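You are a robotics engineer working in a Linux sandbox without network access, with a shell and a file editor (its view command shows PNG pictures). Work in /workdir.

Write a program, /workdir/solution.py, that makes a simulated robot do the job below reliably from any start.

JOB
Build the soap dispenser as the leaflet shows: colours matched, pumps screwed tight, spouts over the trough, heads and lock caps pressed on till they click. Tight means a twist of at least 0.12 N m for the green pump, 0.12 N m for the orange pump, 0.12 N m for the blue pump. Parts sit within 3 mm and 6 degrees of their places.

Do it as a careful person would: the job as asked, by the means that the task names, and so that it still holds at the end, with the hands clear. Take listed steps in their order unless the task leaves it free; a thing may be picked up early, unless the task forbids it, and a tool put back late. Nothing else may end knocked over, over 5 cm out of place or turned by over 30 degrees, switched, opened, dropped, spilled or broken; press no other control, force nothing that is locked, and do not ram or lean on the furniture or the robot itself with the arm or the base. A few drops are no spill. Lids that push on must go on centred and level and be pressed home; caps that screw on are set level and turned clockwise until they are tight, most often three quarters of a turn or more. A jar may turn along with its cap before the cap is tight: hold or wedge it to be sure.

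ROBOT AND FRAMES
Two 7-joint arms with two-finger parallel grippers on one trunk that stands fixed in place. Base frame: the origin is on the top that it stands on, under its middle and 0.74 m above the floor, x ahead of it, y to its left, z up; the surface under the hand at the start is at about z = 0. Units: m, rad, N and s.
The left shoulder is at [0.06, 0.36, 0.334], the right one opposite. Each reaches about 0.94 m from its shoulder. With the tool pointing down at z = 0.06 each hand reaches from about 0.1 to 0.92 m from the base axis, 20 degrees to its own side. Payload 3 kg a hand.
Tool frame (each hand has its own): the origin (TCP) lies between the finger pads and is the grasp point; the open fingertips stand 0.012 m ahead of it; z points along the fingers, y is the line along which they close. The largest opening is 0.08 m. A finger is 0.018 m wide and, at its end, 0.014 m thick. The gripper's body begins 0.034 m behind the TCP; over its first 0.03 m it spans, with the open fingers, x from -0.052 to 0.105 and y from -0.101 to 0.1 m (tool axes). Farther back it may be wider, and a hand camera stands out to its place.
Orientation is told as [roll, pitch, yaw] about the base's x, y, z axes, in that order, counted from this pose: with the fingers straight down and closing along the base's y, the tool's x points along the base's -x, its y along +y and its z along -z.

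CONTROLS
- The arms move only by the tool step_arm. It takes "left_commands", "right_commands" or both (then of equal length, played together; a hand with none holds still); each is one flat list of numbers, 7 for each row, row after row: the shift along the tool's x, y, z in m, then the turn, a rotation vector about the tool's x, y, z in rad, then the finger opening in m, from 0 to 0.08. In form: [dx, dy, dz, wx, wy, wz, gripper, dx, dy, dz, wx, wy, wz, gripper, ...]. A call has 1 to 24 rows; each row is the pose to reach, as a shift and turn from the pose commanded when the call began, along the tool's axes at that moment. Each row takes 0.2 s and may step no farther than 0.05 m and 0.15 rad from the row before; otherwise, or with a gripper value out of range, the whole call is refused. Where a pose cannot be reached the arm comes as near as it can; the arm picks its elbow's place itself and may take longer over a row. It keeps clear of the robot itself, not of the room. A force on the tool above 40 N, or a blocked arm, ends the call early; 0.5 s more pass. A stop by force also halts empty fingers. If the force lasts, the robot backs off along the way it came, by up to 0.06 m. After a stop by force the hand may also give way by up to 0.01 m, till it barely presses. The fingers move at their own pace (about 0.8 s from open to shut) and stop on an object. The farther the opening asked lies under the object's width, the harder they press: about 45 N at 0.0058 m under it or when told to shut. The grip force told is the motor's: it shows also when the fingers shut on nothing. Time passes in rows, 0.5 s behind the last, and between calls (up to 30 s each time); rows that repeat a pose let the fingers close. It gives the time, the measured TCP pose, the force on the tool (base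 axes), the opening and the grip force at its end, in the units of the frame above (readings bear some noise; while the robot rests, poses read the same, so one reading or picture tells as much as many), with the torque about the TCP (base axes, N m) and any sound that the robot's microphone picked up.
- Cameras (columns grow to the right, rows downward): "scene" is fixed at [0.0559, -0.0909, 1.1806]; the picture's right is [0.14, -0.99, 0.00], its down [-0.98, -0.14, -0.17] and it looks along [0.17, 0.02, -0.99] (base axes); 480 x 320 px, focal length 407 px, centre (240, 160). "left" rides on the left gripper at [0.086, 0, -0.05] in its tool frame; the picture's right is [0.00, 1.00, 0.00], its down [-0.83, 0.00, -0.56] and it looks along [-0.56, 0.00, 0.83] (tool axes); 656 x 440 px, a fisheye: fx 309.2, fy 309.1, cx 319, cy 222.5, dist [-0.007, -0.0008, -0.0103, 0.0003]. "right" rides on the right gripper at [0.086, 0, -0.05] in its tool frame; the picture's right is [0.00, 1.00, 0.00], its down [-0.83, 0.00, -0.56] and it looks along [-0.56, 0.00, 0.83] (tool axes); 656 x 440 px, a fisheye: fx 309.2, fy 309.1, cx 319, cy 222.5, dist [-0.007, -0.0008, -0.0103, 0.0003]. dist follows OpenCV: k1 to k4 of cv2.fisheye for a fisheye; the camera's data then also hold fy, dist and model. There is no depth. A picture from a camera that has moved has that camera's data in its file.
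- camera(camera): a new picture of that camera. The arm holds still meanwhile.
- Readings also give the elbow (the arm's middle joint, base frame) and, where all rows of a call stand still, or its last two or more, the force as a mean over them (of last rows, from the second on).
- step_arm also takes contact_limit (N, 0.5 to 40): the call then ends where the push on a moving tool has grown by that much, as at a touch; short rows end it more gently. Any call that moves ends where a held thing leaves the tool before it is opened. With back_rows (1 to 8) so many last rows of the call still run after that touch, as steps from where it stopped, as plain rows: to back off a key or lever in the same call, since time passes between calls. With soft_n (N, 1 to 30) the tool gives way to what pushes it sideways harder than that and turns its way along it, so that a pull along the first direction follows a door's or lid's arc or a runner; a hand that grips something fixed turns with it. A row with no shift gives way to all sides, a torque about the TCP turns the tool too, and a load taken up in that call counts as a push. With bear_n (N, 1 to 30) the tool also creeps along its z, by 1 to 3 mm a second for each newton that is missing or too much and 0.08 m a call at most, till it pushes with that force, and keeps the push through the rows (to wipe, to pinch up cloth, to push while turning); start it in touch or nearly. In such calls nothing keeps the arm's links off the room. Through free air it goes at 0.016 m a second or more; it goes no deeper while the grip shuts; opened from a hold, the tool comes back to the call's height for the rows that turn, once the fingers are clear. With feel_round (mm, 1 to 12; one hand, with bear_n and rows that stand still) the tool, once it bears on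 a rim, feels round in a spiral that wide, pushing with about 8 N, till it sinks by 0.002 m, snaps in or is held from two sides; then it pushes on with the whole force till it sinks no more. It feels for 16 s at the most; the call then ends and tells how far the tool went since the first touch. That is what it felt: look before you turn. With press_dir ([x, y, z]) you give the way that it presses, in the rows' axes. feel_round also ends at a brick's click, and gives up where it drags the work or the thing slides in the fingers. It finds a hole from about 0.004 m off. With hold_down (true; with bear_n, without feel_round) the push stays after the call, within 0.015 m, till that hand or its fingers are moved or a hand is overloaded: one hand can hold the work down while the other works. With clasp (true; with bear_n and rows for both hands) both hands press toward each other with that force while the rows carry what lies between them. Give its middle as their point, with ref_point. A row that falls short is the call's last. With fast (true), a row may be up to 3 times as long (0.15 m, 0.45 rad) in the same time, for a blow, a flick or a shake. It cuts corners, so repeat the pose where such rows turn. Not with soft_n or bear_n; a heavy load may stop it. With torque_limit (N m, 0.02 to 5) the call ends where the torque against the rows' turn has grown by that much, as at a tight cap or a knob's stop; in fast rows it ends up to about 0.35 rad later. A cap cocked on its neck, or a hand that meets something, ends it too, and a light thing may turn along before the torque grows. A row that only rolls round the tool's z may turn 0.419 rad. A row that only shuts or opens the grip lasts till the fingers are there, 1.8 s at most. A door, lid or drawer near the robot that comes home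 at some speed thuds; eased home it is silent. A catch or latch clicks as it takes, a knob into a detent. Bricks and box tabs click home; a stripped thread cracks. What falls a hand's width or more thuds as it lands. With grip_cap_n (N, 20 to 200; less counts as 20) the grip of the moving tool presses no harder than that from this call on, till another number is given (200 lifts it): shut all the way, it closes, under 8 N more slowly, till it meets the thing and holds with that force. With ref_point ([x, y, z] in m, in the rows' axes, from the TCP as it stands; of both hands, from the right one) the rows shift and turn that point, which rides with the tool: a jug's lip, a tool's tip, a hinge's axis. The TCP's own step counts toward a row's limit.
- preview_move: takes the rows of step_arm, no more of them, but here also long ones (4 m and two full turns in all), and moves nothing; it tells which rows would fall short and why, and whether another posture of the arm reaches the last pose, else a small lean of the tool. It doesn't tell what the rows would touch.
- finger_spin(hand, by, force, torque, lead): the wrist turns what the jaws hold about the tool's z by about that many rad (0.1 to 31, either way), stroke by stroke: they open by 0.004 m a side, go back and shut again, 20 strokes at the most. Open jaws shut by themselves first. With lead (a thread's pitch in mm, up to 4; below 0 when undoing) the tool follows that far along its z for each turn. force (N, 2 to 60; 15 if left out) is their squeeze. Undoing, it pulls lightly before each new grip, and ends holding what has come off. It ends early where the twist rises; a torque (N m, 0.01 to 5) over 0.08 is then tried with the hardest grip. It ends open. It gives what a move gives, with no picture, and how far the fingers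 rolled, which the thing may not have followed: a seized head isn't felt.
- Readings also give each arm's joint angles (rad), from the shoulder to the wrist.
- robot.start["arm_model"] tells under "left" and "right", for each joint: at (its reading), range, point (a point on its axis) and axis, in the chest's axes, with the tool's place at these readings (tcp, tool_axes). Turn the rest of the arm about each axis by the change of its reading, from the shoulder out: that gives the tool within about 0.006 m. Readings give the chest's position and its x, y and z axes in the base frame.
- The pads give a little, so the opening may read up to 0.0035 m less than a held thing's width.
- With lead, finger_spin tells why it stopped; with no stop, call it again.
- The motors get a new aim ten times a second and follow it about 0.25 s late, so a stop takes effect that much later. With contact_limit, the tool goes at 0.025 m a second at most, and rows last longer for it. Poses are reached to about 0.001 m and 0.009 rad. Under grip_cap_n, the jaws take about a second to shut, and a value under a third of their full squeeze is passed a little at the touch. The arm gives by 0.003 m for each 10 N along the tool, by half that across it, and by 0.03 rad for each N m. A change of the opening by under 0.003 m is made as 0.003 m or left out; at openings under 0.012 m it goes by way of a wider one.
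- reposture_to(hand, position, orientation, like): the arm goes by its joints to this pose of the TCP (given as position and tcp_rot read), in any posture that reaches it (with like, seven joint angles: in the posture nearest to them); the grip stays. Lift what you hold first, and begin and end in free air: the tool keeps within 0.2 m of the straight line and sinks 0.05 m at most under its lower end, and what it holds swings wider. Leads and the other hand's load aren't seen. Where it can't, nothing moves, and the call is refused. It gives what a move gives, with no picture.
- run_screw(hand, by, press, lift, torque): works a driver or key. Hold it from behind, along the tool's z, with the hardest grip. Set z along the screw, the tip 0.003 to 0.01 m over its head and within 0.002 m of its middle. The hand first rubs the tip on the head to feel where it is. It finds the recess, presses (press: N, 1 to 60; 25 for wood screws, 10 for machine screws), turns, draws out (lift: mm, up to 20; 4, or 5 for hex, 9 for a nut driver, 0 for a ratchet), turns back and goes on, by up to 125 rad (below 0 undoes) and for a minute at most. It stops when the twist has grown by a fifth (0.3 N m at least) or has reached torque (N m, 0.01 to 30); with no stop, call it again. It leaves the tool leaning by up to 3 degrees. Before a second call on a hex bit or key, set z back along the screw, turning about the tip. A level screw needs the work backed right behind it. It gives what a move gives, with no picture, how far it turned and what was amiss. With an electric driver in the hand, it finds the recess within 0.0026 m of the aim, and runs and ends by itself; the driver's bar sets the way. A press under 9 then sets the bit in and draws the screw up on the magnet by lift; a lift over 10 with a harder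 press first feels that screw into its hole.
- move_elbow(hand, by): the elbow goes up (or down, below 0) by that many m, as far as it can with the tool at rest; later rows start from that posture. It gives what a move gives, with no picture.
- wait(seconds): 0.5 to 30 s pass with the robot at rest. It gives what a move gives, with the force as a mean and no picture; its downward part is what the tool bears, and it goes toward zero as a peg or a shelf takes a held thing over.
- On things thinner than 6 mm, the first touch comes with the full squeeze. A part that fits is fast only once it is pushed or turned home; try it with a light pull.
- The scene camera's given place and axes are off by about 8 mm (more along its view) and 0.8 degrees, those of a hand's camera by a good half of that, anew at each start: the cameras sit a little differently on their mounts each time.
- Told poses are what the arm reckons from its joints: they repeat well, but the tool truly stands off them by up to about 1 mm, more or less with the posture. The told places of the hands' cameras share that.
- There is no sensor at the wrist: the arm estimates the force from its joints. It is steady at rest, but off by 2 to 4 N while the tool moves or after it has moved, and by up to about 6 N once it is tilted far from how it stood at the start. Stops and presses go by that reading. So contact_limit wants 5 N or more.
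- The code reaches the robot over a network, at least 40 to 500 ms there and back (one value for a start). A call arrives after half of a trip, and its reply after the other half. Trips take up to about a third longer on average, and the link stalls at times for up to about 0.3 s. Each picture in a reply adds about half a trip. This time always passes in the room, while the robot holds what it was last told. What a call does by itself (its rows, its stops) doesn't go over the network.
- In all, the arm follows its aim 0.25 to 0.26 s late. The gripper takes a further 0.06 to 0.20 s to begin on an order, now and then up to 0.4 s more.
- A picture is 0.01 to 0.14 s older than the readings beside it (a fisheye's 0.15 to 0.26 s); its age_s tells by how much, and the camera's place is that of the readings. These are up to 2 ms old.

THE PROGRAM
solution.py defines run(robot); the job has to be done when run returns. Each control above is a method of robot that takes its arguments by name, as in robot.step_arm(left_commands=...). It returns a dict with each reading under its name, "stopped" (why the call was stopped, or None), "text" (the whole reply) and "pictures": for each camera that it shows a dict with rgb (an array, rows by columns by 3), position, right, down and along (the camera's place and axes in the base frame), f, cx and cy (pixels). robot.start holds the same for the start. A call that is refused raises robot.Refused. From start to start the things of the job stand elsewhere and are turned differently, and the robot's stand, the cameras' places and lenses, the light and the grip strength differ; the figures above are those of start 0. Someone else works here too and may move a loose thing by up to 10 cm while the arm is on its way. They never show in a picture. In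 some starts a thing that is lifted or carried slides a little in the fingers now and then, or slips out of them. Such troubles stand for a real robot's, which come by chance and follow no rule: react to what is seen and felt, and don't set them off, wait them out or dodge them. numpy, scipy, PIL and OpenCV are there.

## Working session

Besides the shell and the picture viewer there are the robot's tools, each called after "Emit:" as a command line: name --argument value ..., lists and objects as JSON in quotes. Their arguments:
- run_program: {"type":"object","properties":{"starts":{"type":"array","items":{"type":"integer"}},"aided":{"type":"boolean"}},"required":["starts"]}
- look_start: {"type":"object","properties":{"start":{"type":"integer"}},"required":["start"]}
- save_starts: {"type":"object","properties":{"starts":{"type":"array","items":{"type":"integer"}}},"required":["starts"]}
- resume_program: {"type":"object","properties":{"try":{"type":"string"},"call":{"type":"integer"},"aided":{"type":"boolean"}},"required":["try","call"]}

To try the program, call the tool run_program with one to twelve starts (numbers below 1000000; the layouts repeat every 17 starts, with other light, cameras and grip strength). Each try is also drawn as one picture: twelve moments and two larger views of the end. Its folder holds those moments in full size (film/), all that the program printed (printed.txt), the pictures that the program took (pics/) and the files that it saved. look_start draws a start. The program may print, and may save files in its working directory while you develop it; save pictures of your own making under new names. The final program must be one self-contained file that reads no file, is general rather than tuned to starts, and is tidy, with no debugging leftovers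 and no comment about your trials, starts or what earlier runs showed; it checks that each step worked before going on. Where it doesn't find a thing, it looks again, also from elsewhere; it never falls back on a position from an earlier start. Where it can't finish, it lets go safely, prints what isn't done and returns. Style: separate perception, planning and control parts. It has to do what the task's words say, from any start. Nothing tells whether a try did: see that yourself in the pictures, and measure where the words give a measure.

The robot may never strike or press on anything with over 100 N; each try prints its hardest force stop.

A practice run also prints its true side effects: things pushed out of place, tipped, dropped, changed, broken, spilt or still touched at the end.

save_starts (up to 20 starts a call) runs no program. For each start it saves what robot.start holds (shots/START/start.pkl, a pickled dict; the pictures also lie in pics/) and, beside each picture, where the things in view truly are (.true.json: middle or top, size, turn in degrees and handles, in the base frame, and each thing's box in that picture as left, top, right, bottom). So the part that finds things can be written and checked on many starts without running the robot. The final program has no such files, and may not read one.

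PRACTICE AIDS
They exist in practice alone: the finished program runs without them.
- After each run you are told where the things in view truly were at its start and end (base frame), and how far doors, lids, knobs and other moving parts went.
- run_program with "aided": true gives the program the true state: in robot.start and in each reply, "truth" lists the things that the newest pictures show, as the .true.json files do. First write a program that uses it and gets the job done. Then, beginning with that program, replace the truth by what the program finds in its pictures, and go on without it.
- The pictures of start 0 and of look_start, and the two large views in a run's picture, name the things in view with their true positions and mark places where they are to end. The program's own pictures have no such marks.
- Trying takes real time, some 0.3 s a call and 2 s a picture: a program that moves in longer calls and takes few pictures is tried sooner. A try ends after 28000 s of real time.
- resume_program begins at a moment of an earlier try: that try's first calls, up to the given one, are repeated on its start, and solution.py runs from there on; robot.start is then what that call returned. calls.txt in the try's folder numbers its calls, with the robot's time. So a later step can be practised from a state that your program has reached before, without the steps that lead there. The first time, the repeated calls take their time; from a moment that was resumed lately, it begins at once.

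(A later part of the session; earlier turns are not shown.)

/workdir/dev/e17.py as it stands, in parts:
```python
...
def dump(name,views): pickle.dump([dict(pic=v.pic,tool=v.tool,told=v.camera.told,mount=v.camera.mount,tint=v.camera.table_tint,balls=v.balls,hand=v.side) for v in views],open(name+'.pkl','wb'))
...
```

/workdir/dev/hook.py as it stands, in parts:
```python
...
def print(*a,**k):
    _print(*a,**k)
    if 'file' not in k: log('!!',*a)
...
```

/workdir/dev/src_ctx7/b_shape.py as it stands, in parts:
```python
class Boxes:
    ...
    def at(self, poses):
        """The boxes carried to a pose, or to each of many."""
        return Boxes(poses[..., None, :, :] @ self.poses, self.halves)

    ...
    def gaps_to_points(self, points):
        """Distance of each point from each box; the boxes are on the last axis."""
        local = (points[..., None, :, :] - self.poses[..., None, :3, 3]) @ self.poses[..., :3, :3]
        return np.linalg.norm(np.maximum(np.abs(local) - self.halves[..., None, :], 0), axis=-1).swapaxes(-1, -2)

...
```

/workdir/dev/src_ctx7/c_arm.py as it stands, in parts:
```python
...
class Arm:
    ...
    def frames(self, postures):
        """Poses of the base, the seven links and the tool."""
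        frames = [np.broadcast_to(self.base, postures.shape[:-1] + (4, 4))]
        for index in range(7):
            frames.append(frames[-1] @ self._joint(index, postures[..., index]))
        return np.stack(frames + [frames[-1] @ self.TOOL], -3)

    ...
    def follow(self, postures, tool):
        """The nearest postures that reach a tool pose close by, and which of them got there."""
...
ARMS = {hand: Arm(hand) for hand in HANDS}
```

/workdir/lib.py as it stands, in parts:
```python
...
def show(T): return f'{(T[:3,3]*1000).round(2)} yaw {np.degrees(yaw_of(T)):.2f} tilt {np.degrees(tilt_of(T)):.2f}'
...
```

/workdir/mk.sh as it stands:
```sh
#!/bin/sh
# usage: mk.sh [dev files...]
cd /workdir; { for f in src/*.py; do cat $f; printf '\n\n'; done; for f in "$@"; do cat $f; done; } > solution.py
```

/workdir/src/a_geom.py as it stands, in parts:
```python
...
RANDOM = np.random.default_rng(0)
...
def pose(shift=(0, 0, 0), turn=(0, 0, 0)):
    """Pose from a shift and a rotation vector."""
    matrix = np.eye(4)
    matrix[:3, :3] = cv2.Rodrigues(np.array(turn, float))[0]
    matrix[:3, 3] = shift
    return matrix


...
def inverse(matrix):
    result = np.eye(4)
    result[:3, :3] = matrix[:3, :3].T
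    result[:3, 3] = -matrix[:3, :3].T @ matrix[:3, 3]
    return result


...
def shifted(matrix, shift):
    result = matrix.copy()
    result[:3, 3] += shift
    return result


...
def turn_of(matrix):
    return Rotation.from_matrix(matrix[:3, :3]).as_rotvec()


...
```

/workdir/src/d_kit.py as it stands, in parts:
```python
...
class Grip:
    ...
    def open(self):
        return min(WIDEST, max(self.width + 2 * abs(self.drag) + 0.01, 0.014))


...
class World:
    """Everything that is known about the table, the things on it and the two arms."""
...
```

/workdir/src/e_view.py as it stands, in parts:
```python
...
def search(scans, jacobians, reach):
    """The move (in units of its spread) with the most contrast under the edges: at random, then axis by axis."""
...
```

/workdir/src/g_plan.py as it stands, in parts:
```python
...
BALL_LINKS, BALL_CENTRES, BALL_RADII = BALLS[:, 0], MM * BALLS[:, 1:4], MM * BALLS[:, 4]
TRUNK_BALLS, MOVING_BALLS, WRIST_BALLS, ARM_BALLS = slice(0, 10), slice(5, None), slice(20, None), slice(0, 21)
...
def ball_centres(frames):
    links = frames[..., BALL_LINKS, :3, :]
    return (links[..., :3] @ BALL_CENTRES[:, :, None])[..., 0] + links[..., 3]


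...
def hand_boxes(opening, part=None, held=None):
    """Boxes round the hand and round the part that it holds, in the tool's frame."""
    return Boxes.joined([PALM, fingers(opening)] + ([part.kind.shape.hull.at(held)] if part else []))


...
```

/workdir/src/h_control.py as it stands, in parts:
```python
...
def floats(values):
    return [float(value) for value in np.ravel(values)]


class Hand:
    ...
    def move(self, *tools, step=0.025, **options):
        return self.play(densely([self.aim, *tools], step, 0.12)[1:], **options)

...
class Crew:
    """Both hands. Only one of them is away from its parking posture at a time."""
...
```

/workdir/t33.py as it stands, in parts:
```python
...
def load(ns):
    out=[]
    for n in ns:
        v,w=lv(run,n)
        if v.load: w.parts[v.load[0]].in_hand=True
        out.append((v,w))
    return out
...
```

```bash
cd /workdir; cat src/j_job.py; cat dev/hook.py; cat dev/exp_r.py
```

```text
# ======================================================================================
# The job: building the dispenser
# ======================================================================================

ATTEMPTS = 9
GOES_ON = {PUMP: BOTTLE, HEAD: PUMP}
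LEAD = 0.0032 / (2 * math.pi)       # of a pump's thread, for each radian
TIGHT = 0.4                         # well over the twist that is asked, since its reading is coarse


def corrected(tools, first):
    """The poses, moved together so that they begin at first."""
    return [first @ inverse(tools[0]) @ tool for tool in tools]


def far_apart(a, b):
    return distance(a, b) > 8 * MM or angle_between(a, b) > 0.15


def screwed(tool, turn):
    return tool @ planar(z=LEAD * turn, yaw=turn)


class Builder:
    """Carries out the steps of the leaflet and checks each of them."""

    def __init__(self, robot):
        self.robot, self.world = robot, World()
        self.crew = Crew(robot, self.world)
        self.scout = Scout(self.world, self.crew)

    def build(self):
        self.scout.calibrate(self.scout.learn_room())
        self.scout.survey()
        for part in self.world.parts:
            for attempt in range(ATTEMPTS):
                try:
                    if attempt:
                        self.recover(afresh=attempt % 3 == 0)
                    self.install(part)
                    break
                except Trouble as trouble:
                    print(f"{part}: {trouble}")
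            else:
                return

    def install(self, part):
        for _ in range(8):
            if not part.seated:
                self.carry(part)
        if not part.seated:
            raise Trouble("it does not get to its seat")
        if not part.done:
            self.screw(part) if part.kind is PUMP else self.tap_home(part)

    def recover(self, afresh):
        """Gets the hands clear and finds out what has changed. To begin afresh, a load is set down first."""
        for hand in self.crew:
            hand.retreat()
        hand = self.crew.loaded
        if hand and self.scout.seek_stand(hand):
            if not afresh:
                return
            self.set_down()
        self.scout.survey()

    def set_down(self):
        for _ in range(3):
            hand = self.crew.loaded
            if hand:
                self.put(placing(self.world, hand.name, hand.load, False))

    def carry(self, part):
        """One carry that brings the part nearer to its seat."""
        world, hand = self.world, self.crew.loaded
        if world.stand.pose is None or part.pose is None:
            raise Trouble("it is nowhere to be seen")
        if hand:
            self.put(placing(world, hand.name, hand.load, hand.load.part is part))
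            return
        way = next_transfer(world, part)
        if not way:
            part.failed.clear()
            raise Trouble("no hand can get at it")
        try:
            taken = self.take(way)
        except Blocked:
            way.part.failed.add((way.hand, way.grip))
            raise
        if taken:
            self.put(way)

    def take(self, way):
        """Picks the part up. Tells whether it did: one that is not quite where it was thought to be needs a new plan."""
        world, part, believed = self.world, way.part, way.part.pose
        hand = self.crew.bring(way.hand, way.take.posture)
        views = [hand.look()]
        if part.on:
            sighted(world, part.on, views)
        if not sighted(world, part, views):
            raise Trouble(f"the {part} is not where it was")
        if far_apart(part.pose, believed):
            return False
        hand.open_to(way.grip.open)
        hand.way_out = [part.pose @ inverse(believed) @ tool for tool in way.take.tools]
        if not hand.creep(*hand.way_out[-1:1:-1]):
            raise Blocked("something is in the way")
        if not confirm(world, part, views + [hand.look()], 1):
            raise Blocked(f"the {part} is not where it was")
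        tools = hand.way_out = [part.pose @ inverse(believed) @ tool for tool in way.take.tools]
        to_table = fingers(way.grip.open).at(tools[0]).bounds()[0][:, 2].min() < 1.5 * MM
        if not hand.creep(tools[1], raised(tools[0], -2 * MM * to_table)) and distance(hand.pose, tools[0]) > 2.5 * MM:
            raise Blocked("something is in the way")
        if not hand.close_on(part, way.grip):
            hand.open_to(way.grip.open)
            raise Blocked("the fingers missed it")
        if not hand.retreat():
            hand.let_go()
            hand.way_out, part.askew = tools, True
            raise Blocked(f"the {part} does not come free")
        return True

    def aim(self, hand, way, closely):
        """Looks at the part in the fingers and at its seat. Gives the part's place and the tool's pose for it."""
        world, part, place, view = self.world, way.part, way.leave.place, hand.look()
        hand.load.held = fit_in_hand(world, part, hand.load.held, view).pose
        if way.seats:
            if not (confirm(world, world.stand, [view], 1) if closely else
                    sighted(world, world.stand, [self.look_past_bar(hand) if part.kind is BAR else view])):
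                raise Trouble("the stand is not where it was")
            place = world.goal(part, place)
            if closely and part.kind in GOES_ON:
                below = world.part(GOES_ON[part.kind], part.colour)
                confirm(world, below, [view], 0.7)
                place[:2, 3] = below.pose[:2, 3]
        return place, place @ inverse(hand.load.held)

    def look_past_bar(self, hand):
        """The bar in the hand hides the stand, unless the hand steps aside."""
        space, here = Space(self.world, hand.name, self.world.things), hand.aim
        for side in (0.06, -0.06, 0):
            aside = shifted(here, side * self.world.stand.pose[:3, 1])
            if space.gap(hand.boxes, [aside])[0] > 0.01 and space.course([here, aside], hand.boxes, hand.posture[None]):
                break
        hand.move(aside)
        return hand.look()

    def put(self, way):
        """Brings the part in the hand to its place and lets go of it, unless that needs a new plan."""
        world, part, kind, leave = self.world, way.part, way.part.kind, way.leave
        if not leave:
            raise Trouble(f"there is no room to set the {part} down")
        hand = self.crew.bring(way.hand, leave.posture)
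        place, tool = self.aim(hand, way, closely=False)
        if far_apart(raised(tool, leave.short), leave.tools[0]):
            return
        hand.way_out = corrected(leave.tools, raised(tool, leave.short))
        above = min(kind.entry, 0.021) + 0.004 if way.seats else leave.short + 0.008
        if not hand.creep(*hand.way_out[-1:0:-1], raised(tool, above)):
            above = hand.pose[2, 3] - tool[2, 3] + 0.004
            if above > kind.entry + 0.016 or not hand.move(raised(tool, above)):
                raise Trouble("something is in the way")
        place, tool = self.aim(hand, way, closely=True)
        low, high = kind.shape.outline.bounds()
        hand.steer(raised(tool, above), apply(hand.load.held, [(low[0, 0], 0, 0), (high[0, 0], 0, 0)]))
        hand.move(raised(hand.aim, (leave.short or -0.005) - above), step=0.004, contact_limit=TOUCH)
        if way.seats:
            self.seat(hand, leave.short)
        hand.way_out = corrected(leave.tools, hand.aim)
        hand.let_go()
        part.pose, part.on = place, world.stand if way.seats else None
        part.failed.clear()
        self.check(hand, part)

    def seat(self, hand, short):
        """Feels the part into its seat if it has touched down on a rim, and presses it home if it clicks in."""
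        part = hand.load.part

        def height():
            return part.pose[2, 3] - part.seat[2, 3] - part.kind.proud - short

        rim = min(part.kind.entry - part.kind.proud - short, 0.012)
        for _ in range(3):
            before = height()
            if before < min(0.003, rim / 3):
                break
            hand.bear(10, feel_round=4)
            if height() > before - 1.5 * MM:
                break
        if height() > 0.6 * rim:
            raise Trouble("it does not go into its seat")
        if short and height() < -MM:
            hand.move(raised(hand.aim, -height()))
        if part.kind in (CAP, HEAD):
            for force in (15, 22, 30, 30):
                if not hand.clicked:
                    hand.bear(force)
            part.fast = hand.clicked

    def check(self, hand, part):
        """Leaves a part that was just let go, and on the way makes sure that it has stayed where it was put."""
        hand.move(*hand.way_out[1:3])
        view = hand.look()
        hand.retreat()
        if not (part.fast or fit_in_seat(self.world, part, view) if part.seated else sighted(self.world, part, [view])):
            part.on, part.askew = None, True
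            raise Trouble(f"the {part} did not stay as it was put")

    def work_on(self, part, height, opening, sweeps):
        """Brings a hand over a seated part. Gives the hand, the tool's pose for its work, and its sweep."""
        world, believed = self.world, self.world.stand.pose
        plan = stance(world, part, height, opening, sweeps)
        if not plan:
            raise Trouble("no hand can get at it")
        hand = self.crew.bring(plan.hand, plan.posture)
        view = hand.look()
        if not sighted(world, world.stand, [view]) or far_apart(world.stand.pose, believed):
            raise Trouble("the stand is not where it was")
        found = fit_in_seat(world, part, view)
        if not found:
            part.on, part.askew = None, True
            raise Trouble("it is not on its seat")
        tool = world.stand.pose @ inverse(believed) @ plan.tools[0]
        tool[:2, 3] = found.pose[:2, 3]
        hand.open_to(opening)
        hand.way_out = corrected(plan.tools, tool)
        return hand, tool, plan.sweep

    def tap_home(self, part):
        """Presses a cap or a head home with the shut fingertips, harder than a push with a set force can."""
        top = part.kind.shape.outline.bounds()[1][0, 2]
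        hand, tool, _ = self.work_on(part, top + FINGER_AHEAD, 0, [0])
        hand.clicked = False
        hand.creep(raised(tool, -0.003))
        for depth in (0.007, 0.01, 0.013):
            if not hand.clicked:
                hand.move(raised(hand.pose, -depth), step=0.002)
        part.fast = hand.clicked or hand.pose[2, 3] < tool[2, 3] + part.kind.proud / 2
        hand.retreat()
        if not part.fast:
            raise Trouble("it does not click home")

    def screw(self, pump):
        """Turns the pump clockwise, stroke by stroke, till the twist is high and stays so."""
        opening = 0.042
        hand, tool, sweep = self.work_on(pump, 0.019, opening, [0.9, 0.6, 0.35])
        start, turned, slack, tight = screwed(tool, -sweep), 0.0, [], False
        hand.move(raised(start, 0.04))
        try:
            while not tight:
                if turned > 25:
                    raise Trouble("it turns without getting tight")
                if not (hand.move(start) if turned else hand.creep(start)):
                    raise Trouble("something is in the way")
                hand.open_to(0)
                if not hand.spans(pump.kind.grips[0].width):
                    raise Trouble("the fingers missed it")
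                tight = self.stroke(hand, 2 * sweep, slack)
                turned += angle_between(start, hand.pose)
                hand.open_to(opening)
        finally:
            hand.open_to(opening)
            hand.way_out = [raised(hand.aim, 0.06)]
        hand.retreat()
        found = turned < 3 * math.pi and fit_in_seat(self.world, pump, hand.look())
        if found and found.pose[2, 3] > pump.seat[2, 3] + pump.kind.proud / 2:
            raise Trouble("it binds before it is down")
        pump.fast = True

    @staticmethod
    def stroke(hand, turn, slack):
        """Turns what the hand grips; where it resists, in small steps. Tells whether it is tight.

        The readings of the twist that were taken without a load are gathered in slack.
        """
        start, twists = hand.aim, []
        slack.append(hand.torque[2])
        if hand.move(screwed(start, turn), torque_limit=0.2):
            slack.append(hand.torque[2])
        while len(twists) < 7 and angle_between(start, hand.aim) < turn - 0.05:
            hand.play([screwed(hand.aim, 0.07)] * 2)
            twists.append(hand.torque[2] - np.mean(slack))
            if max(sum(twists[-count:]) / math.sqrt(count) for count in (1, 2, 3)) > TIGHT:
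                return True
        return False

    def finish(self):
        """Leaves nothing in the hands, takes them out of the way and tells what is not done."""
        for step in (self.set_down, self.crew.park):
            try:
                step()
            except (Trouble, self.robot.Refused) as trouble:
                print(trouble)
        missing = [str(part) for part in self.world.parts if not part.done]
        print("not done: " + ", ".join(missing) if missing else "the dispenser is built")


def run(robot):
    builder = Builder(robot)
    try:
        builder.build()
    except (Trouble, robot.Refused) as trouble:
        print(trouble)
    builder.finish()
import pickle,time
np.set_printoptions(precision=3,suppress=True,linewidth=170)
_LOG=open('log.txt','w'); CLK=[0]
def log(*a): print(*a,file=_LOG,flush=True)
_print=print
def print(*a,**k):
    _print(*a,**k)
    if 'file' not in k: log('!!',*a)
def show(T): return '['+' '.join(f'{x:.1f}' for x in T[:3,3]*1000)+'|'+' '.join(f'{x:.1f}' for x in np.degrees(turn_of(T)))+']'
_vi=View.__init__
def _vi2(s,picture,*a): _vi(s,picture,*a); s.pic={k:picture[k] for k in('rgb','f','fy','cx','cy','dist')}; s.opening=a[1]
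View.__init__=_vi2
_lk=Hand.look; NV=[0]
def _lk2(s):
    v=_lk(s); v.side=s.name; NV[0]+=1; v.n=NV[0]; w=s.world
    v.load=s.load and (w.parts.index(s.load.part),s.load.held)
    if w.stand.pose is not None: pickle.dump(dict(vdict(v),world=wdict(w)),open(f'v{v.n}.pkl','wb'))
    return v
Hand.look=_lk2
def vdict(v): return dict(pic=v.pic,tool=v.tool,mount=v.camera.mount,tint=v.camera.table_tint,balls=v.balls,hand=v.side,opening=v.opening,load=v.load,n=v.n)
def wdict(w): return dict(table=w.table,things=[(t.pose,None if t.on is None else w.fixtures.index(t.on)) for t in w.fixtures+w.parts],in_hand=[k for k,p in enumerate(w.parts) if p.in_hand],askew=[k for k,p in enumerate(w.parts) if p.askew])
_loc=locate; NL=[0]; QUIET=[0]
def locate(w,views):
    QUIET[0]=1; before=wdict(w); d=_loc(w,views); NL[0]+=1; QUIET[0]=0
    pickle.dump(dict(views=[vdict(v) for v in views],before=before,after=wdict(w)),open(f'locate{NL[0]}.pkl','wb'))
    moved=[f'{t}{show(t.pose)}' for t,(P,_) in zip(w.fixtures+w.parts,before['things']) if P is not None and t.pose is not None and distance(P,t.pose)>0.006]
    log('locate',NL[0],len(views),'doubt',[str(t) for t in d],'moved',moved); return d
_cal=calibrate
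def calibrate(t,g,V,sc):
    QUIET[0]=1; f,M=_cal(t,g,V,sc); QUIET[0]=0
    if f.support>0.5: log('cal',len(V),round(f.support,2),show(inverse(V[0].camera.mount)@M))
    return f,M
_fit=fit
def fit(thing,guess,views,play,*a,**k):
    f=_fit(thing,guess,views,play,*a,**k)
    if not QUIET[0] and NL[0]: log(f'     fit v{views[-1].n} {thing} {play[0]*1000:.1f}',show(inverse(guess)@f.pose),f'{f.support:.2f}/{f.count}')
    return f
_rd=Hand._read
def _rd2(s,r):
    CLK[0]=r.get('clock')
    try: _rd(s,r)
    finally:
        if s.stopped or r.get('heard'): log(f'     t={CLK[0]} z={s.pose[2,3]*1000:.1f} F={s.force} Tz={s.torque[2]:.2f} w={s.width}',r.get('heard') or '',s.stopped[:150])
Hand._read=_rd2
def _trace(cls,name,before,after=None):
    f=getattr(cls,name)
    def g(s,*a,**k):
        if before: log(before(s,*a,**k))
        r=f(s,*a,**k)
        if after: log(after(s,r,*a,**k))
        return r
    setattr(cls,name,g)
_trace(Builder,'take',lambda s,w:f"== t={CLK[0]} cpu={time.process_time():.0f} take {w.part} {w.hand} grip#{w.part.kind.grips.index(w.grip) if w.grip in w.part.kind.grips else -1} {w.grip.cost:.1f}+{w.take.cost:.1f}+{w.leave.cost:.1f} {'' if w.seats else 'RELAY '+show(w.leave.place)}",lambda s,r,w:f'   took {r} w={s.crew.hands[w.hand].width}')
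def _rel(s,h): p=h.load.part; return show(inverse(s.world.goal(p,p.pose))@p.pose)
_trace(Builder,'seat',lambda s,h,short:f'   touch {_rel(s,h)} short={short}',lambda s,r,h,short:f'   seated {_rel(s,h)} fast={h.load.part.fast}')
_trace(Builder,'recover',lambda s,afresh:f'== t={CLK[0]} recover {afresh}',lambda s,r,afresh:f'   recovered t={CLK[0]} cpu={time.process_time():.0f}')
_trace(Scout,'seek_stand',None,lambda s,r,h:f'   seek {r} {show(s.world.stand.pose)}{tline(s.world.stand)}')
_trace(Builder,'screw',lambda s,p:f'== t={CLK[0]} screw {p}',lambda s,r,p:f'   screwed t={CLK[0]}')
_trace(Builder,'tap_home',lambda s,p:f'== t={CLK[0]} tap {p}')
_trace(Hand,'steer',None,lambda s,r,t,P:f'   miss {((apply(s.pose,P)-apply(t,P))[:,:2]*1000).round(1).tolist()}')

# ---- truth logging (aided tries only)
KN={'dispenser stand':STAND,'square bottle':BOTTLE,'name plate':PLATE,'lock bar':BAR,'drip trough':TROUGH,'pump':PUMP,'pump head':HEAD,'lock cap':CAP}
MID={STAND:(0,0,.0535),BOTTLE:(0,0,.051),PLATE:(0,0,.016),BAR:(0,0,.003),TROUGH:(0,0,.0085),PUMP:(0,0,-.0146),HEAD:(0,-.0205,.01),CAP:(0,0,.0097)}
TRUTH=[None]; SEEN={}
def truth_of(th):
    best=None
    for t in TRUTH[0] or []:
        n=t['name']; col=n.split()[0] if n.split()[0] in COLOURS else ''
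        if KN.get(n[len(col):].strip()) is th.kind and col==th.colour:
            e=np.array(t['centre'])-apply(th.pose,MID[th.kind])
            if best is None or np.linalg.norm(e)<np.linalg.norm(best[0]): best=(e,t)
    return best
def tline(th):
    b=truth_of(th)
    if not b: return ''
    e,t=b; return f" T{(e@th.pose[:3,:3]*1000).round(1).tolist()} yaw{np.degrees(wrap(np.radians(t['yaw'])-yaw_of(th.pose),2*math.pi/th.kind.turns)) if th.kind.turns!=ROUND else 0:.1f} tilt{t['tilt']}/{np.degrees(tilt_of(th.pose)):.0f}"
class Spy:
    def __init__(s,r): s._r=r
    def __getattr__(s,k): return getattr(s._r,k)
    def camera(s,**k):
        r=s._r.camera(**k); TRUTH[0]=r.get('truth')
        for t in TRUTH[0] or []:
            old=SEEN.get(t['name']); c=np.array(t['centre']); SEEN[t['name']]=(c,t['yaw'],t['tilt'])
            held=any(p.in_hand and t['name'].startswith(p.colour) and KN.get(t['name'][len(p.colour):].strip()) is p.kind for p in W[0].parts)
            if held: SEEN[t['name']]=None
            elif old and t['name']!='lock cap' and (np.linalg.norm(c-old[0])>0.0035 or abs(t['tilt']-old[2])>4): log(f"   ** v{NV[0]+1} {t['name']} {old[0]} -> {c} yaw {old[1]}->{t['yaw']} tilt {t['tilt']}")
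        return r
W=[None]
_bi=Builder.__init__
def _bi2(s,robot): _bi(s,Spy(robot)); W[0]=s.world
Builder.__init__=_bi2
_fih=fit_in_hand
def fit_in_hand(world,part,held,view):
    f=_fih(world,part,held,view); log(f'   hand v{view.n} before{tline(replace(part,pose=view.tool@held))} after{tline(replace(part,pose=view.tool@f.pose))} d={show(inverse(held)@f.pose)}'); return f
_vd=vdict
def vdict(v): return dict(_vd(v),truth=TRUTH[0])
_cf=confirm
def confirm(world,thing,views,shift):
    r=_cf(world,thing,views,shift)
    if shift<=1 and thing.kind in MID: log(f'       {thing} {r}{tline(thing)}')
    return r
_pl=Hand.play
def _pl2(s,tools,**o):
    t0=s.torque[2]; r=_pl(s,tools,**o)
    if len(tools)==2 and tools[0] is tools[1]: log(f'     test Tz {t0:.2f} -> {s.torque[2]:.2f} lag {angle_between(s.pose,tools[0]):.3f} z={s.pose[2,3]*1000:.1f}')
    if 'torque_limit' in o: log(f'     stroke {r} Tz {t0:.2f} -> {s.torque[2]:.2f} Fz {s.force[2]} z={s.pose[2,3]*1000:.1f} w={s.width}')
    return r
Hand.play=_pl2
_fis=fit_in_seat
def fit_in_seat(world,part,view):
    got=[]; global fit; f0=fit
    def fit(*a,**k): got.append(f0(*a,**k)); return got[-1]
    try: r=_fis(world,part,view)
    finally: fit=f0
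    log(f'   inseat v{view.n} {part} {bool(r)} {show(inverse(part.pose)@got[0].pose)} {got[0].support:.2f}/{got[0].count}{tline(part)}'); return r
_ff=find_fallen
def find_fallen(world,survey,part):
    f=_ff(world,survey,part); log(f'   fallen {part} {show(f.pose)} {f.support:.2f}/{f.count} askew={part.askew}{tline(replace(part,pose=f.pose))}'); return f
def _rp(s,**k):
    try: return s._r.reposture_to(**k)
    except s._r.Refused as e:
        log('   REFUSED',k['hand'],'from',W[0].postures[k['hand']].round(3).tolist(),'to',ARMS[k['hand']].from_readings(np.array(k['like'])).round(3).tolist(),'other',W[0].postures[OTHER[k['hand']]].round(2).tolist(),e); raise
Spy.reposture_to=_rp
def run(robot):
    np.set_printoptions(precision=2,suppress=True,linewidth=170)
    w=World(); crew=Crew(robot,w); h=crew.hands['left']; arm=h.arm
    print(h.posture,h.pose[:3,3],robot.start['text'][-400:])
    for d in ((0,0,-0.02),(0,0,-0.08),(0,0,0.04),(0.03,0,0),(-0.03,0,0),(0,0.03,0),(0,-0.03,0)):
        st=inverse(h.pose)@shifted(h.pose,d)
        r=robot.preview_move(left_commands=floats([*st[:3,3],0,0,0,0.054])); print(d,r['text'][-420:])
```

```bash
cd /workdir; sed -n 550,562p runs/033_start47/calls.txt | cut -c1-220; grep -n "REFUSED" runs/033_start47/log.txt | head -8 | cut -c1-400; tail -5 solution.py | cut -c1-200
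```

```text
550 929.5 s reposture_to
551 931.4 s reposture_to
552 933.8 s reposture_to
553 937.0 s step_arm
554 938.2 s wait
555 938.4 s camera
556 939.9 s step_arm
557 943.1 s step_arm
558 944.2 s step_arm
559 945.3 s step_arm
560 947.1 s reposture_to
561 949.1 s reposture_to
562 950.3 s wait
129:   REFUSED left from [0.382, 0.035, 0.382, -2.635, 2.555, 3.472, 3.447] to [-0.056, -0.095, 0.311, -2.726, 1.802, 3.108, 2.734] other [0.0, -0.55, -0.0, -1.75, 0.0, 1.2, 0.79] it found no way there; nothing moved
148:   REFUSED left from [-0.576, -0.867, 0.661, -2.937, 0.714, 1.946, 1.012] to [-0.362, -1.44, 1.289, -2.963, 1.239, 1.444, 0.633] other [0.0, -0.55, -0.0, -1.75, 0.0, 1.2, 0.79] it found no way there; nothing moved
149:   REFUSED left from [-0.426, -1.098, 0.939, -2.955, 0.941, 1.749, 0.857] to [-0.362, -1.44, 1.289, -2.963, 1.239, 1.444, 0.633] other [0.0, -0.55, -0.0, -1.75, 0.0, 1.2, 0.79] it found no way there; nothing moved
158:   REFUSED left from [-0.133, -0.97, 0.627, -2.361, 0.6, 1.344, 0.736] to [-0.363, -1.451, 1.292, -2.963, 1.243, 1.433, 0.628] other [-0.0, -0.55, 0.0, -1.75, 0.0, 1.2, 0.78] it found no way there; nothing moved
159:   REFUSED left from [-0.278, -1.253, 0.97, -2.66, 0.942, 1.353, 0.656] to [-0.363, -1.451, 1.292, -2.963, 1.243, 1.433, 0.628] other [-0.0, -0.55, 0.0, -1.75, 0.0, 1.2, 0.78] it found no way there; nothing moved
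171:   REFUSED left from [2.115, 1.087, -1.754, -2.805, 1.333, 1.089, 3.461] to [2.726, 1.636, -1.805, -2.953, 1.31, 1.258, 3.723] other [0.0, -0.56, -0.0, -1.76, -0.0, 1.21, 0.79] it found no way there; nothing moved
172:   REFUSED left from [2.115, 1.087, -1.754, -2.805, 1.333, 1.089, 3.461] to [2.421, 1.362, -1.779, -2.879, 1.322, 1.173, 3.592] other [0.0, -0.56, -0.0, -1.76, -0.0, 1.21, 0.79] it found no way there; nothing moved
173:   REFUSED left from [2.639, 0.801, -1.993, -2.918, 1.096, 1.699, 3.759] to [2.726, 1.636, -1.805, -2.953, 1.31, 1.258, 3.723] other [0.0, -0.56, -0.0, -1.76, -0.0, 1.21, 0.79] it found no way there; nothing moved
    w=World(); crew=Crew(robot,w); h=crew.hands['left']; arm=h.arm
    print(h.posture,h.pose[:3,3],robot.start['text'][-400:])
    for d in ((0,0,-0.02),(0,0,-0.08),(0,0,0.04),(0.03,0,0),(-0.03,0,0),(0,0.03,0),(0,-0.03,0)):
        st=inverse(h.pose)@shifted(h.pose,d)
        r=robot.preview_move(left_commands=floats([*st[:3,3],0,0,0,0.054])); print(d,r['text'][-420:])
```

Emit:
resume_program --try "033_start47" --call 557

```text
start 47: the program ran to its end; ended at 947 s after 7 calls; force stops 2, the hardest at 40 N; side effects: none; picture: runs/035_start47/film.png
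truly, at the start (base frame, m): dispenser stand middle [0.294, 0.168, 0.054], turned -88.0 degrees; green square bottle middle [0.447, 0.514, 0.051], turned 83.0 degrees; green name plate middle [0.218, 0.394, 0.022], turned -92.0 degrees; orange square bottle middle [0.382, 0.438, 0.051], turned 113.0 degrees; orange name plate middle [0.221, 0.464, 0.022], turned -92.0 degrees; blue square bottle middle [0.108, 0.54, 0.051], turned -24.0 degrees; blue name plate middle [0.223, 0.534, 0.022], turned -92.0 degrees; lock bar middle [0.456, 0.213, 0.015], turned -96.0 degrees; drip trough middle [0.334, 0.648, 0.009], turned 88.0 degrees; green pump middle [0.359, -0.242, 0.076], turned -87.0 degrees; green pump head middle [0.481, -0.156, 0.01], turned 10.0 degrees; orange pump middle [0.351, -0.102, 0.076], turned -87.0 degrees; orange pump head middle [0.323, -0.323, 0.01], turned 78.0 degrees; blue pump middle [0.355, -0.172, 0.076], turned -87.0 degrees; blue pump head middle [0.167, -0.014, 0.01], turned 135.0 degrees; lock cap middle [0.185, 0.208, 0.01], turned -41.0 degrees
truly, at the end (base frame, m): dispenser stand middle [0.294, 0.168, 0.054], turned -88.0 degrees; green square bottle middle [0.447, 0.514, 0.051], turned 83.0 degrees; green name plate middle [0.592, 0.462, 0.002], turned 90.0 degrees; orange square bottle middle [0.382, 0.438, 0.051], turned 113.0 degrees; orange name plate middle [0.285, 0.167, 0.026], turned 92.0 degrees; blue square bottle middle [0.108, 0.54, 0.051], turned -24.0 degrees; blue name plate middle [0.223, 0.534, 0.022], turned -92.0 degrees; lock bar middle [0.456, 0.213, 0.015], turned -96.0 degrees; drip trough middle [0.334, 0.648, 0.009], turned 88.0 degrees; green pump middle [0.359, -0.242, 0.076], turned -87.0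 degrees; green pump head middle [0.481, -0.156, 0.01], turned 10.0 degrees; orange pump middle [0.351, -0.102, 0.076], turned -87.0 degrees; orange pump head middle [0.323, -0.323, 0.01], turned 78.0 degrees; blue pump middle [0.355, -0.172, 0.076], turned -87.0 degrees; blue pump head middle [0.167, -0.014, 0.01], turned 135.0 degrees; lock cap middle [0.185, 0.208, 0.01], turned -41.0 degrees
[-0.11 -0.71  1.09 -3.03  1.    2.16  0.84] [0.23 0.53 0.13] right_torque: [-0.04, 0.17, -0.03]
right_gripper_width: 0.0801
right_gripper_force: 0.1
right_joint angles: [0.005, -0.55, -0.002, 1.751, -0.002, 1.939, 0.003]
right_elbow: [-0.035, -0.3608, 0.6469]
left joints allow a turn about the tool's z of: [0.0, -2.094]
chest position: [-0.0, 0.0001, 0.3341]
chest axes: [[1.0, 0.0, 0.0], [0.0, 1.0, 0.0], [0.0, 0.0, 1.0]]
stops so far: 2, the hardest at 40 N
(0, 0, -0.02) left hand would fall short: row 1 (row 1: the arm would meet the robot's body; short by 0.02 m and 0.0 rad; another posture of the arm reaches the last pose)
(0, 0, -0.08) left hand would fall short: row 1 (row 1: the arm would meet the robot's body; short by 0.08 m and 0.0 rad; another posture of the arm reaches the last pose)
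(0, 0, 0.04) every row is in reach
(0.03, 0, 0) every row is in reach
(-0.03, 0, 0) left hand would fall short: row 1 (row 1: the arm would meet the robot's body; short by 0.03 m and 0.0 rad; another posture of the arm reaches the last pose)
(0, 0.03, 0) every row is in reach
(0, -0.03, 0) left hand would fall short: row 1 (row 1: the arm would meet the robot's body; short by 0.03 m and 0.0 rad; another posture of the arm reaches the last pose)
```

```bash
cd /workdir; cat t55.py | head -40; cat > dev/exp_r.py <<'EOF'
import re,pickle
def run(robot):
    np.set_printoptions(precision=3,suppress=True,linewidth=170)
    w=World(); crew=Crew(robot,w); h=crew.hands['left']; arm=h.arm
    h.opening=h.width
    h.move(shifted(h.pose,(0.02,0.02,0.0)))
    print(h.posture,h.pose[:3,3],h.stopped)
    out=[]
    for k in range(40):
        d=RANDOM.normal(size=6)*(1,1,1,5,5,5); d/=np.linalg.norm(d/(1,1,1,5,5,5)); d[:3]-=0.5*np.array([1,1,0.5])
        rows=[];T=[]
        for i in range(1,25):
            t=shifted(h.pose,0.003*i*d[:3]); t[:3,:3]=pose(turn=0.003*i*d[3:])[:3,:3]@t[:3,:3]; T.append(t)
            st=inverse(h.pose)@t; rows.append([*st[:3,3],*turn_of(st),0.054])
        r=robot.preview_move(left_commands=floats(rows)); out.append((T,r['text']))
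    pickle.dump((h.posture,h.pose,out),open('oracle.pkl','wb'))
EOF
./mk.sh dev/exp_r.py
```

```text
from lib import *
import re
d=pickle.load(open('runs/033_start48/v156.pkl','rb')); print([(t['name'],t['tilt'],t['centre']) for t in d['truth'] if 'head' in t['name']])
w=found(13)
def gaps(hand,q):
    arm=ARMS[hand]; F=arm.frames(q); c=ball_centres(F); H=hand_boxes(0.08).at(F[-1])
    g=H.gaps_to_points(c[ARM_BALLS])-BALL_RADII[ARM_BALLS,None]; i,j=np.unravel_index(g.argmin(),g.shape)
    a=np.linalg.norm(c[WRIST_BALLS,None]-c[TRUNK_BALLS],axis=-1)-BALL_RADII[WRIST_BALLS,None]-BALL_RADII[TRUNK_BALLS]; k,l=np.unravel_index(a.argmin(),a.shape)
    fit_=min(H.gaps_to(ROBOT_FITTINGS,0.2).min(),(ROBOT_FITTINGS.gaps_to_points(c[5:]).min(-1)-BALL_RADII[5:]).min())
    return f'hand {g.min()*1000:.0f} (ball {i} box {j}) trunk {a.min()*1000:.0f} ({k+20},{l}) fit {fit_*1000:.0f} slack {arm.slack(q):.2f} tcp {(F[-1,:3,3]*1000).round()}'
for f in sorted(glob.glob('runs/0[23]*/log.txt')):
  for l in open(f):
    m=re.match(r' +REFUSED (\w+) from (\[.*?\]) to (\[.*?\])',l)
    if m and ('033' in f):
        a,b=np.array(eval(m[2])),np.array(eval(m[3])); print(f[5:16],m[1],b); 
        for s in (0,0.33,0.66,1): print('   ',gaps(m[1],a+s*(b-a)))
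```

Emit:
resume_program --try "033_start47" --call 557

```text
start 47: the program ran to its end; ended at 955 s after 41 calls; force stops 0; side effects: none; picture: runs/036_start47/film.png
truly, at the start (base frame, m): dispenser stand middle [0.294, 0.168, 0.054], turned -88.0 degrees; green square bottle middle [0.447, 0.514, 0.051], turned 83.0 degrees; green name plate middle [0.218, 0.394, 0.022], turned -92.0 degrees; orange square bottle middle [0.382, 0.438, 0.051], turned 113.0 degrees; orange name plate middle [0.221, 0.464, 0.022], turned -92.0 degrees; blue square bottle middle [0.108, 0.54, 0.051], turned -24.0 degrees; blue name plate middle [0.223, 0.534, 0.022], turned -92.0 degrees; lock bar middle [0.456, 0.213, 0.015], turned -96.0 degrees; drip trough middle [0.334, 0.648, 0.009], turned 88.0 degrees; green pump middle [0.359, -0.242, 0.076], turned -87.0 degrees; green pump head middle [0.481, -0.156, 0.01], turned 10.0 degrees; orange pump middle [0.351, -0.102, 0.076], turned -87.0 degrees; orange pump head middle [0.323, -0.323, 0.01], turned 78.0 degrees; blue pump middle [0.355, -0.172, 0.076], turned -87.0 degrees; blue pump head middle [0.167, -0.014, 0.01], turned 135.0 degrees; lock cap middle [0.185, 0.208, 0.01], turned -41.0 degrees
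truly, at the end (base frame, m): dispenser stand middle [0.294, 0.168, 0.054], turned -88.0 degrees; green square bottle middle [0.447, 0.514, 0.051], turned 83.0 degrees; green name plate middle [0.592, 0.462, 0.002], turned 90.0 degrees; orange square bottle middle [0.382, 0.438, 0.051], turned 113.0 degrees; orange name plate middle [0.285, 0.167, 0.026], turned 92.0 degrees; blue square bottle middle [0.108, 0.54, 0.051], turned -24.0 degrees; blue name plate middle [0.223, 0.534, 0.022], turned -92.0 degrees; lock bar middle [0.456, 0.213, 0.015], turned -96.0 degrees; drip trough middle [0.334, 0.648, 0.009], turned 88.0 degrees; green pump middle [0.359, -0.242, 0.076], turned -87.0 degrees; green pump head middle [0.481, -0.156, 0.01], turned 10.0 degrees; orange pump middle [0.351, -0.102, 0.076], turned -87.0 degrees; orange pump head middle [0.323, -0.323, 0.01], turned 78.0 degrees; blue pump middle [0.355, -0.172, 0.076], turned -87.0 degrees; blue pump head middle [0.167, -0.014, 0.01], turned 135.0 degrees; lock cap middle [0.185, 0.208, 0.01], turned -41.0 degrees
[-0.229 -0.632  1.162 -2.948  0.97   2.203  0.848] [0.252 0.553 0.133]
```

```bash
cd /workdir; cat > t56.py <<'EOF'
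from lib import *
import re
q0,P0,out=pickle.load(open('runs/036_start47/oracle.pkl','rb'))
arm=ARMS['left']
print(show(P0) if 'show' in globals() else P0)
def gaps(q):
    F=arm.frames(q); c=ball_centres(F); H=hand_boxes(0.054).at(F[-1])
    g=H.gaps_to_points(c[ARM_BALLS])-BALL_RADII[ARM_BALLS,None]; i,j=np.unravel_index(g.argmin(),g.shape)
    a=np.linalg.norm(c[15:,None]-c[TRUNK_BALLS],axis=-1)-BALL_RADII[15:,None]-BALL_RADII[TRUNK_BALLS]; 
    a[np.subtract.outer(BALL_LINKS[15:],BALL_LINKS[TRUNK_BALLS])<3]=9
    k,l=np.unravel_index(a.argmin(),a.shape)
    return f'hand {g.min()*1000:.0f} (ball {i} box {j}) trunk {a.min()*1000:.0f} ({k+15},{l}) q {q.round(2)}'
for T,text in out:
    m=re.search(r'row (\d+): (.*?);',text)
    n=int(m[1]) if m else 24
    q=q0[None]
    for t in T[:n]: q,_=arm.follow(q,t)
    print(n,m and m[2][-14:],gaps(q[0]))
EOF
python3 t56.py
```

```text
[251.7 553.2 132.6] yaw 178.11 tilt 167.91
15  the shoulder) hand 85 (ball 7 box 5) trunk 23 (24,7) q [ 0.03 -0.89  1.02 -3.1   1.02  2.15  0.78]
24 None hand 125 (ball 7 box 4) trunk 67 (24,7) q [-0.45 -0.58  1.53 -2.91  0.9   2.39  1.02]
12  the shoulder) hand 69 (ball 2 box 0) trunk 21 (24,7) q [-0.03 -0.69  1.22 -3.08  1.12  2.25  0.92]
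20  the shoulder) hand 103 (ball 1 box 0) trunk 29 (24,7) q [-0.06 -0.57  1.13 -3.07  1.35  2.4   0.55]
24 None hand 114 (ball 1 box 5) trunk 51 (24,7) q [-0.5  -0.54  1.57 -2.96  0.91  2.47  0.94]
11  the shoulder) hand 78 (ball 2 box 0) trunk 24 (24,7) q [-0.03 -0.7   1.08 -3.09  1.11  2.18  0.74]
11  the shoulder) hand 96 (ball 7 box 3) trunk 24 (24,7) q [ 0.01 -0.76  1.05 -3.1   1.12  2.22  0.71]
24 None hand 102 (ball 7 box 5) trunk 83 (24,7) q [-0.4  -0.47  1.22 -2.88  0.74  2.14  0.69]
24 None hand 128 (ball 7 box 5) trunk 85 (24,7) q [-0.39 -0.6   1.34 -2.86  0.79  2.21  0.93]
10  the shoulder) hand 83 (ball 2 box 0) trunk 22 (24,7) q [ 0.04 -0.79  1.11 -3.09  1.16  2.21  0.9 ]
20  the shoulder) hand 50 (ball 7 box 5) trunk 27 (24,7) q [-0.02 -0.97  0.92 -3.11  0.85  1.89  0.9 ]
24 None hand 122 (ball 7 box 5) trunk 84 (24,7) q [-0.34 -0.66  1.34 -2.86  0.75  2.13  1.  ]
24 None hand 71 (ball 7 box 5) trunk 38 (24,7) q [-0.07 -0.91  1.06 -3.04  0.8   2.05  0.85]
24 None hand 99 (ball 7 box 4) trunk 56 (24,7) q [-0.12 -0.7   1.3  -2.96  1.06  2.21  1.16]
12  the shoulder) hand 95 (ball 2 box 0) trunk 26 (24,7) q [ 0.02 -0.75  1.07 -3.08  1.12  2.2   0.73]
24 None hand 112 (ball 2 box 0) trunk 65 (24,7) q [-0.23 -0.55  1.4  -2.92  0.92  2.25  0.91]
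24 None hand 80 (ball 2 box 5) trunk 41 (24,7) q [-0.49 -0.47  1.52 -3.    0.82  2.37  0.85]
19  the shoulder) hand 77 (ball 7 box 5) trunk 16 (24,7) q [ 0.03 -0.92  1.11 -3.12  0.89  2.08  0.92]
12  the shoulder) hand 72 (ball 2 box 0) trunk 23 (24,7) q [ 0.01 -0.71  1.16 -3.08  1.13  2.2   0.87]
24 None hand 59 (ball 7 box 5) trunk 51 (24,7) q [-0.19 -0.74  0.87 -3.03  0.83  1.98  0.53]
24 None hand 110 (ball 7 box 0) trunk 75 (24,7) q [-0.34 -0.67  1.38 -2.89  0.85  2.16  1.17]
15  the shoulder) hand 70 (ball 2 box 0) trunk 18 (24,7) q [ 0.04 -0.75  1.28 -3.09  1.1   2.26  1.  ]
24 None hand 104 (ball 7 box 5) trunk 69 (24,7) q [-0.29 -0.43  1.13 -2.93  0.96  2.17  0.59]
16  the shoulder) hand 70 (ball 2 box 0) trunk 25 (24,7) q [ 0.08 -0.76  1.1  -3.08  1.13  2.11  0.88]
22  the shoulder) hand 68 (ball 2 box 5) trunk 17 (24,7) q [-0.41 -0.31  1.53 -3.07  1.19  2.73  0.6 ]
24  the shoulder) hand 47 (ball 1 box 0) trunk 20 (24,7) q [-0.21 -0.55  1.37 -3.07  1.2   2.36  1.1 ]
24 None hand 88 (ball 2 box 0) trunk 60 (24,7) q [-0.48 -0.56  1.53 -2.93  0.81  2.24  1.09]
18  the shoulder) hand 70 (ball 3 box 0) trunk 28 (24,7) q [ 0.01 -0.94  0.96 -3.1   0.99  1.96  1.02]
24 None hand 105 (ball 7 box 5) trunk 92 (24,7) q [-0.36 -0.56  1.11 -2.86  0.81  2.07  0.78]
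12  the shoulder) hand 95 (ball 1 box 0) trunk 24 (24,7) q [-0.14 -0.57  1.23 -3.07  1.24  2.45  0.72]
12  the shoulder) hand 82 (ball 7 box 5) trunk 22 (24,7) q [-0.03 -0.83  1.05 -3.1   0.98  2.13  0.79]
18  the shoulder) hand 80 (ball 2 box 0) trunk 21 (24,7) q [ 0.07 -0.82  1.24 -3.08  1.16  2.27  1.11]
14  the shoulder) hand 100 (ball 1 box 0) trunk 26 (24,7) q [-0.12 -0.62  1.11 -3.08  1.25  2.38  0.66]
17  the shoulder) hand 86 (ball 2 box 0) trunk 17 (24,7) q [ 0.01 -0.69  1.34 -3.08  1.16  2.41  0.92]
24 None hand 87 (ball 3 box 5) trunk 33 (24,7) q [-0.18 -0.73  1.26 -3.04  0.83  2.25  0.8 ]
24 None hand 107 (ball 1 box 0) trunk 51 (24,7) q [-0.22 -0.45  1.36 -2.97  1.19  2.45  0.75]
12  the shoulder) hand 85 (ball 1 box 0) trunk 28 (24,7) q [-0.13 -0.61  1.08 -3.08  1.21  2.28  0.71]
22  the shoulder) hand 62 (ball 1 box 0) trunk 31 (24,7) q [-0.15 -0.48  1.08 -3.07  1.24  2.22  0.59]
24 None hand 68 (ball 2 box 5) trunk 35 (24,7) q [-0.28 -0.57  1.29 -3.03  0.81  2.18  0.78]
11  the shoulder) hand 80 (ball 2 box 0) trunk 18 (24,7) q [-0.05 -0.7   1.24 -3.09  1.15  2.33  0.91]
```

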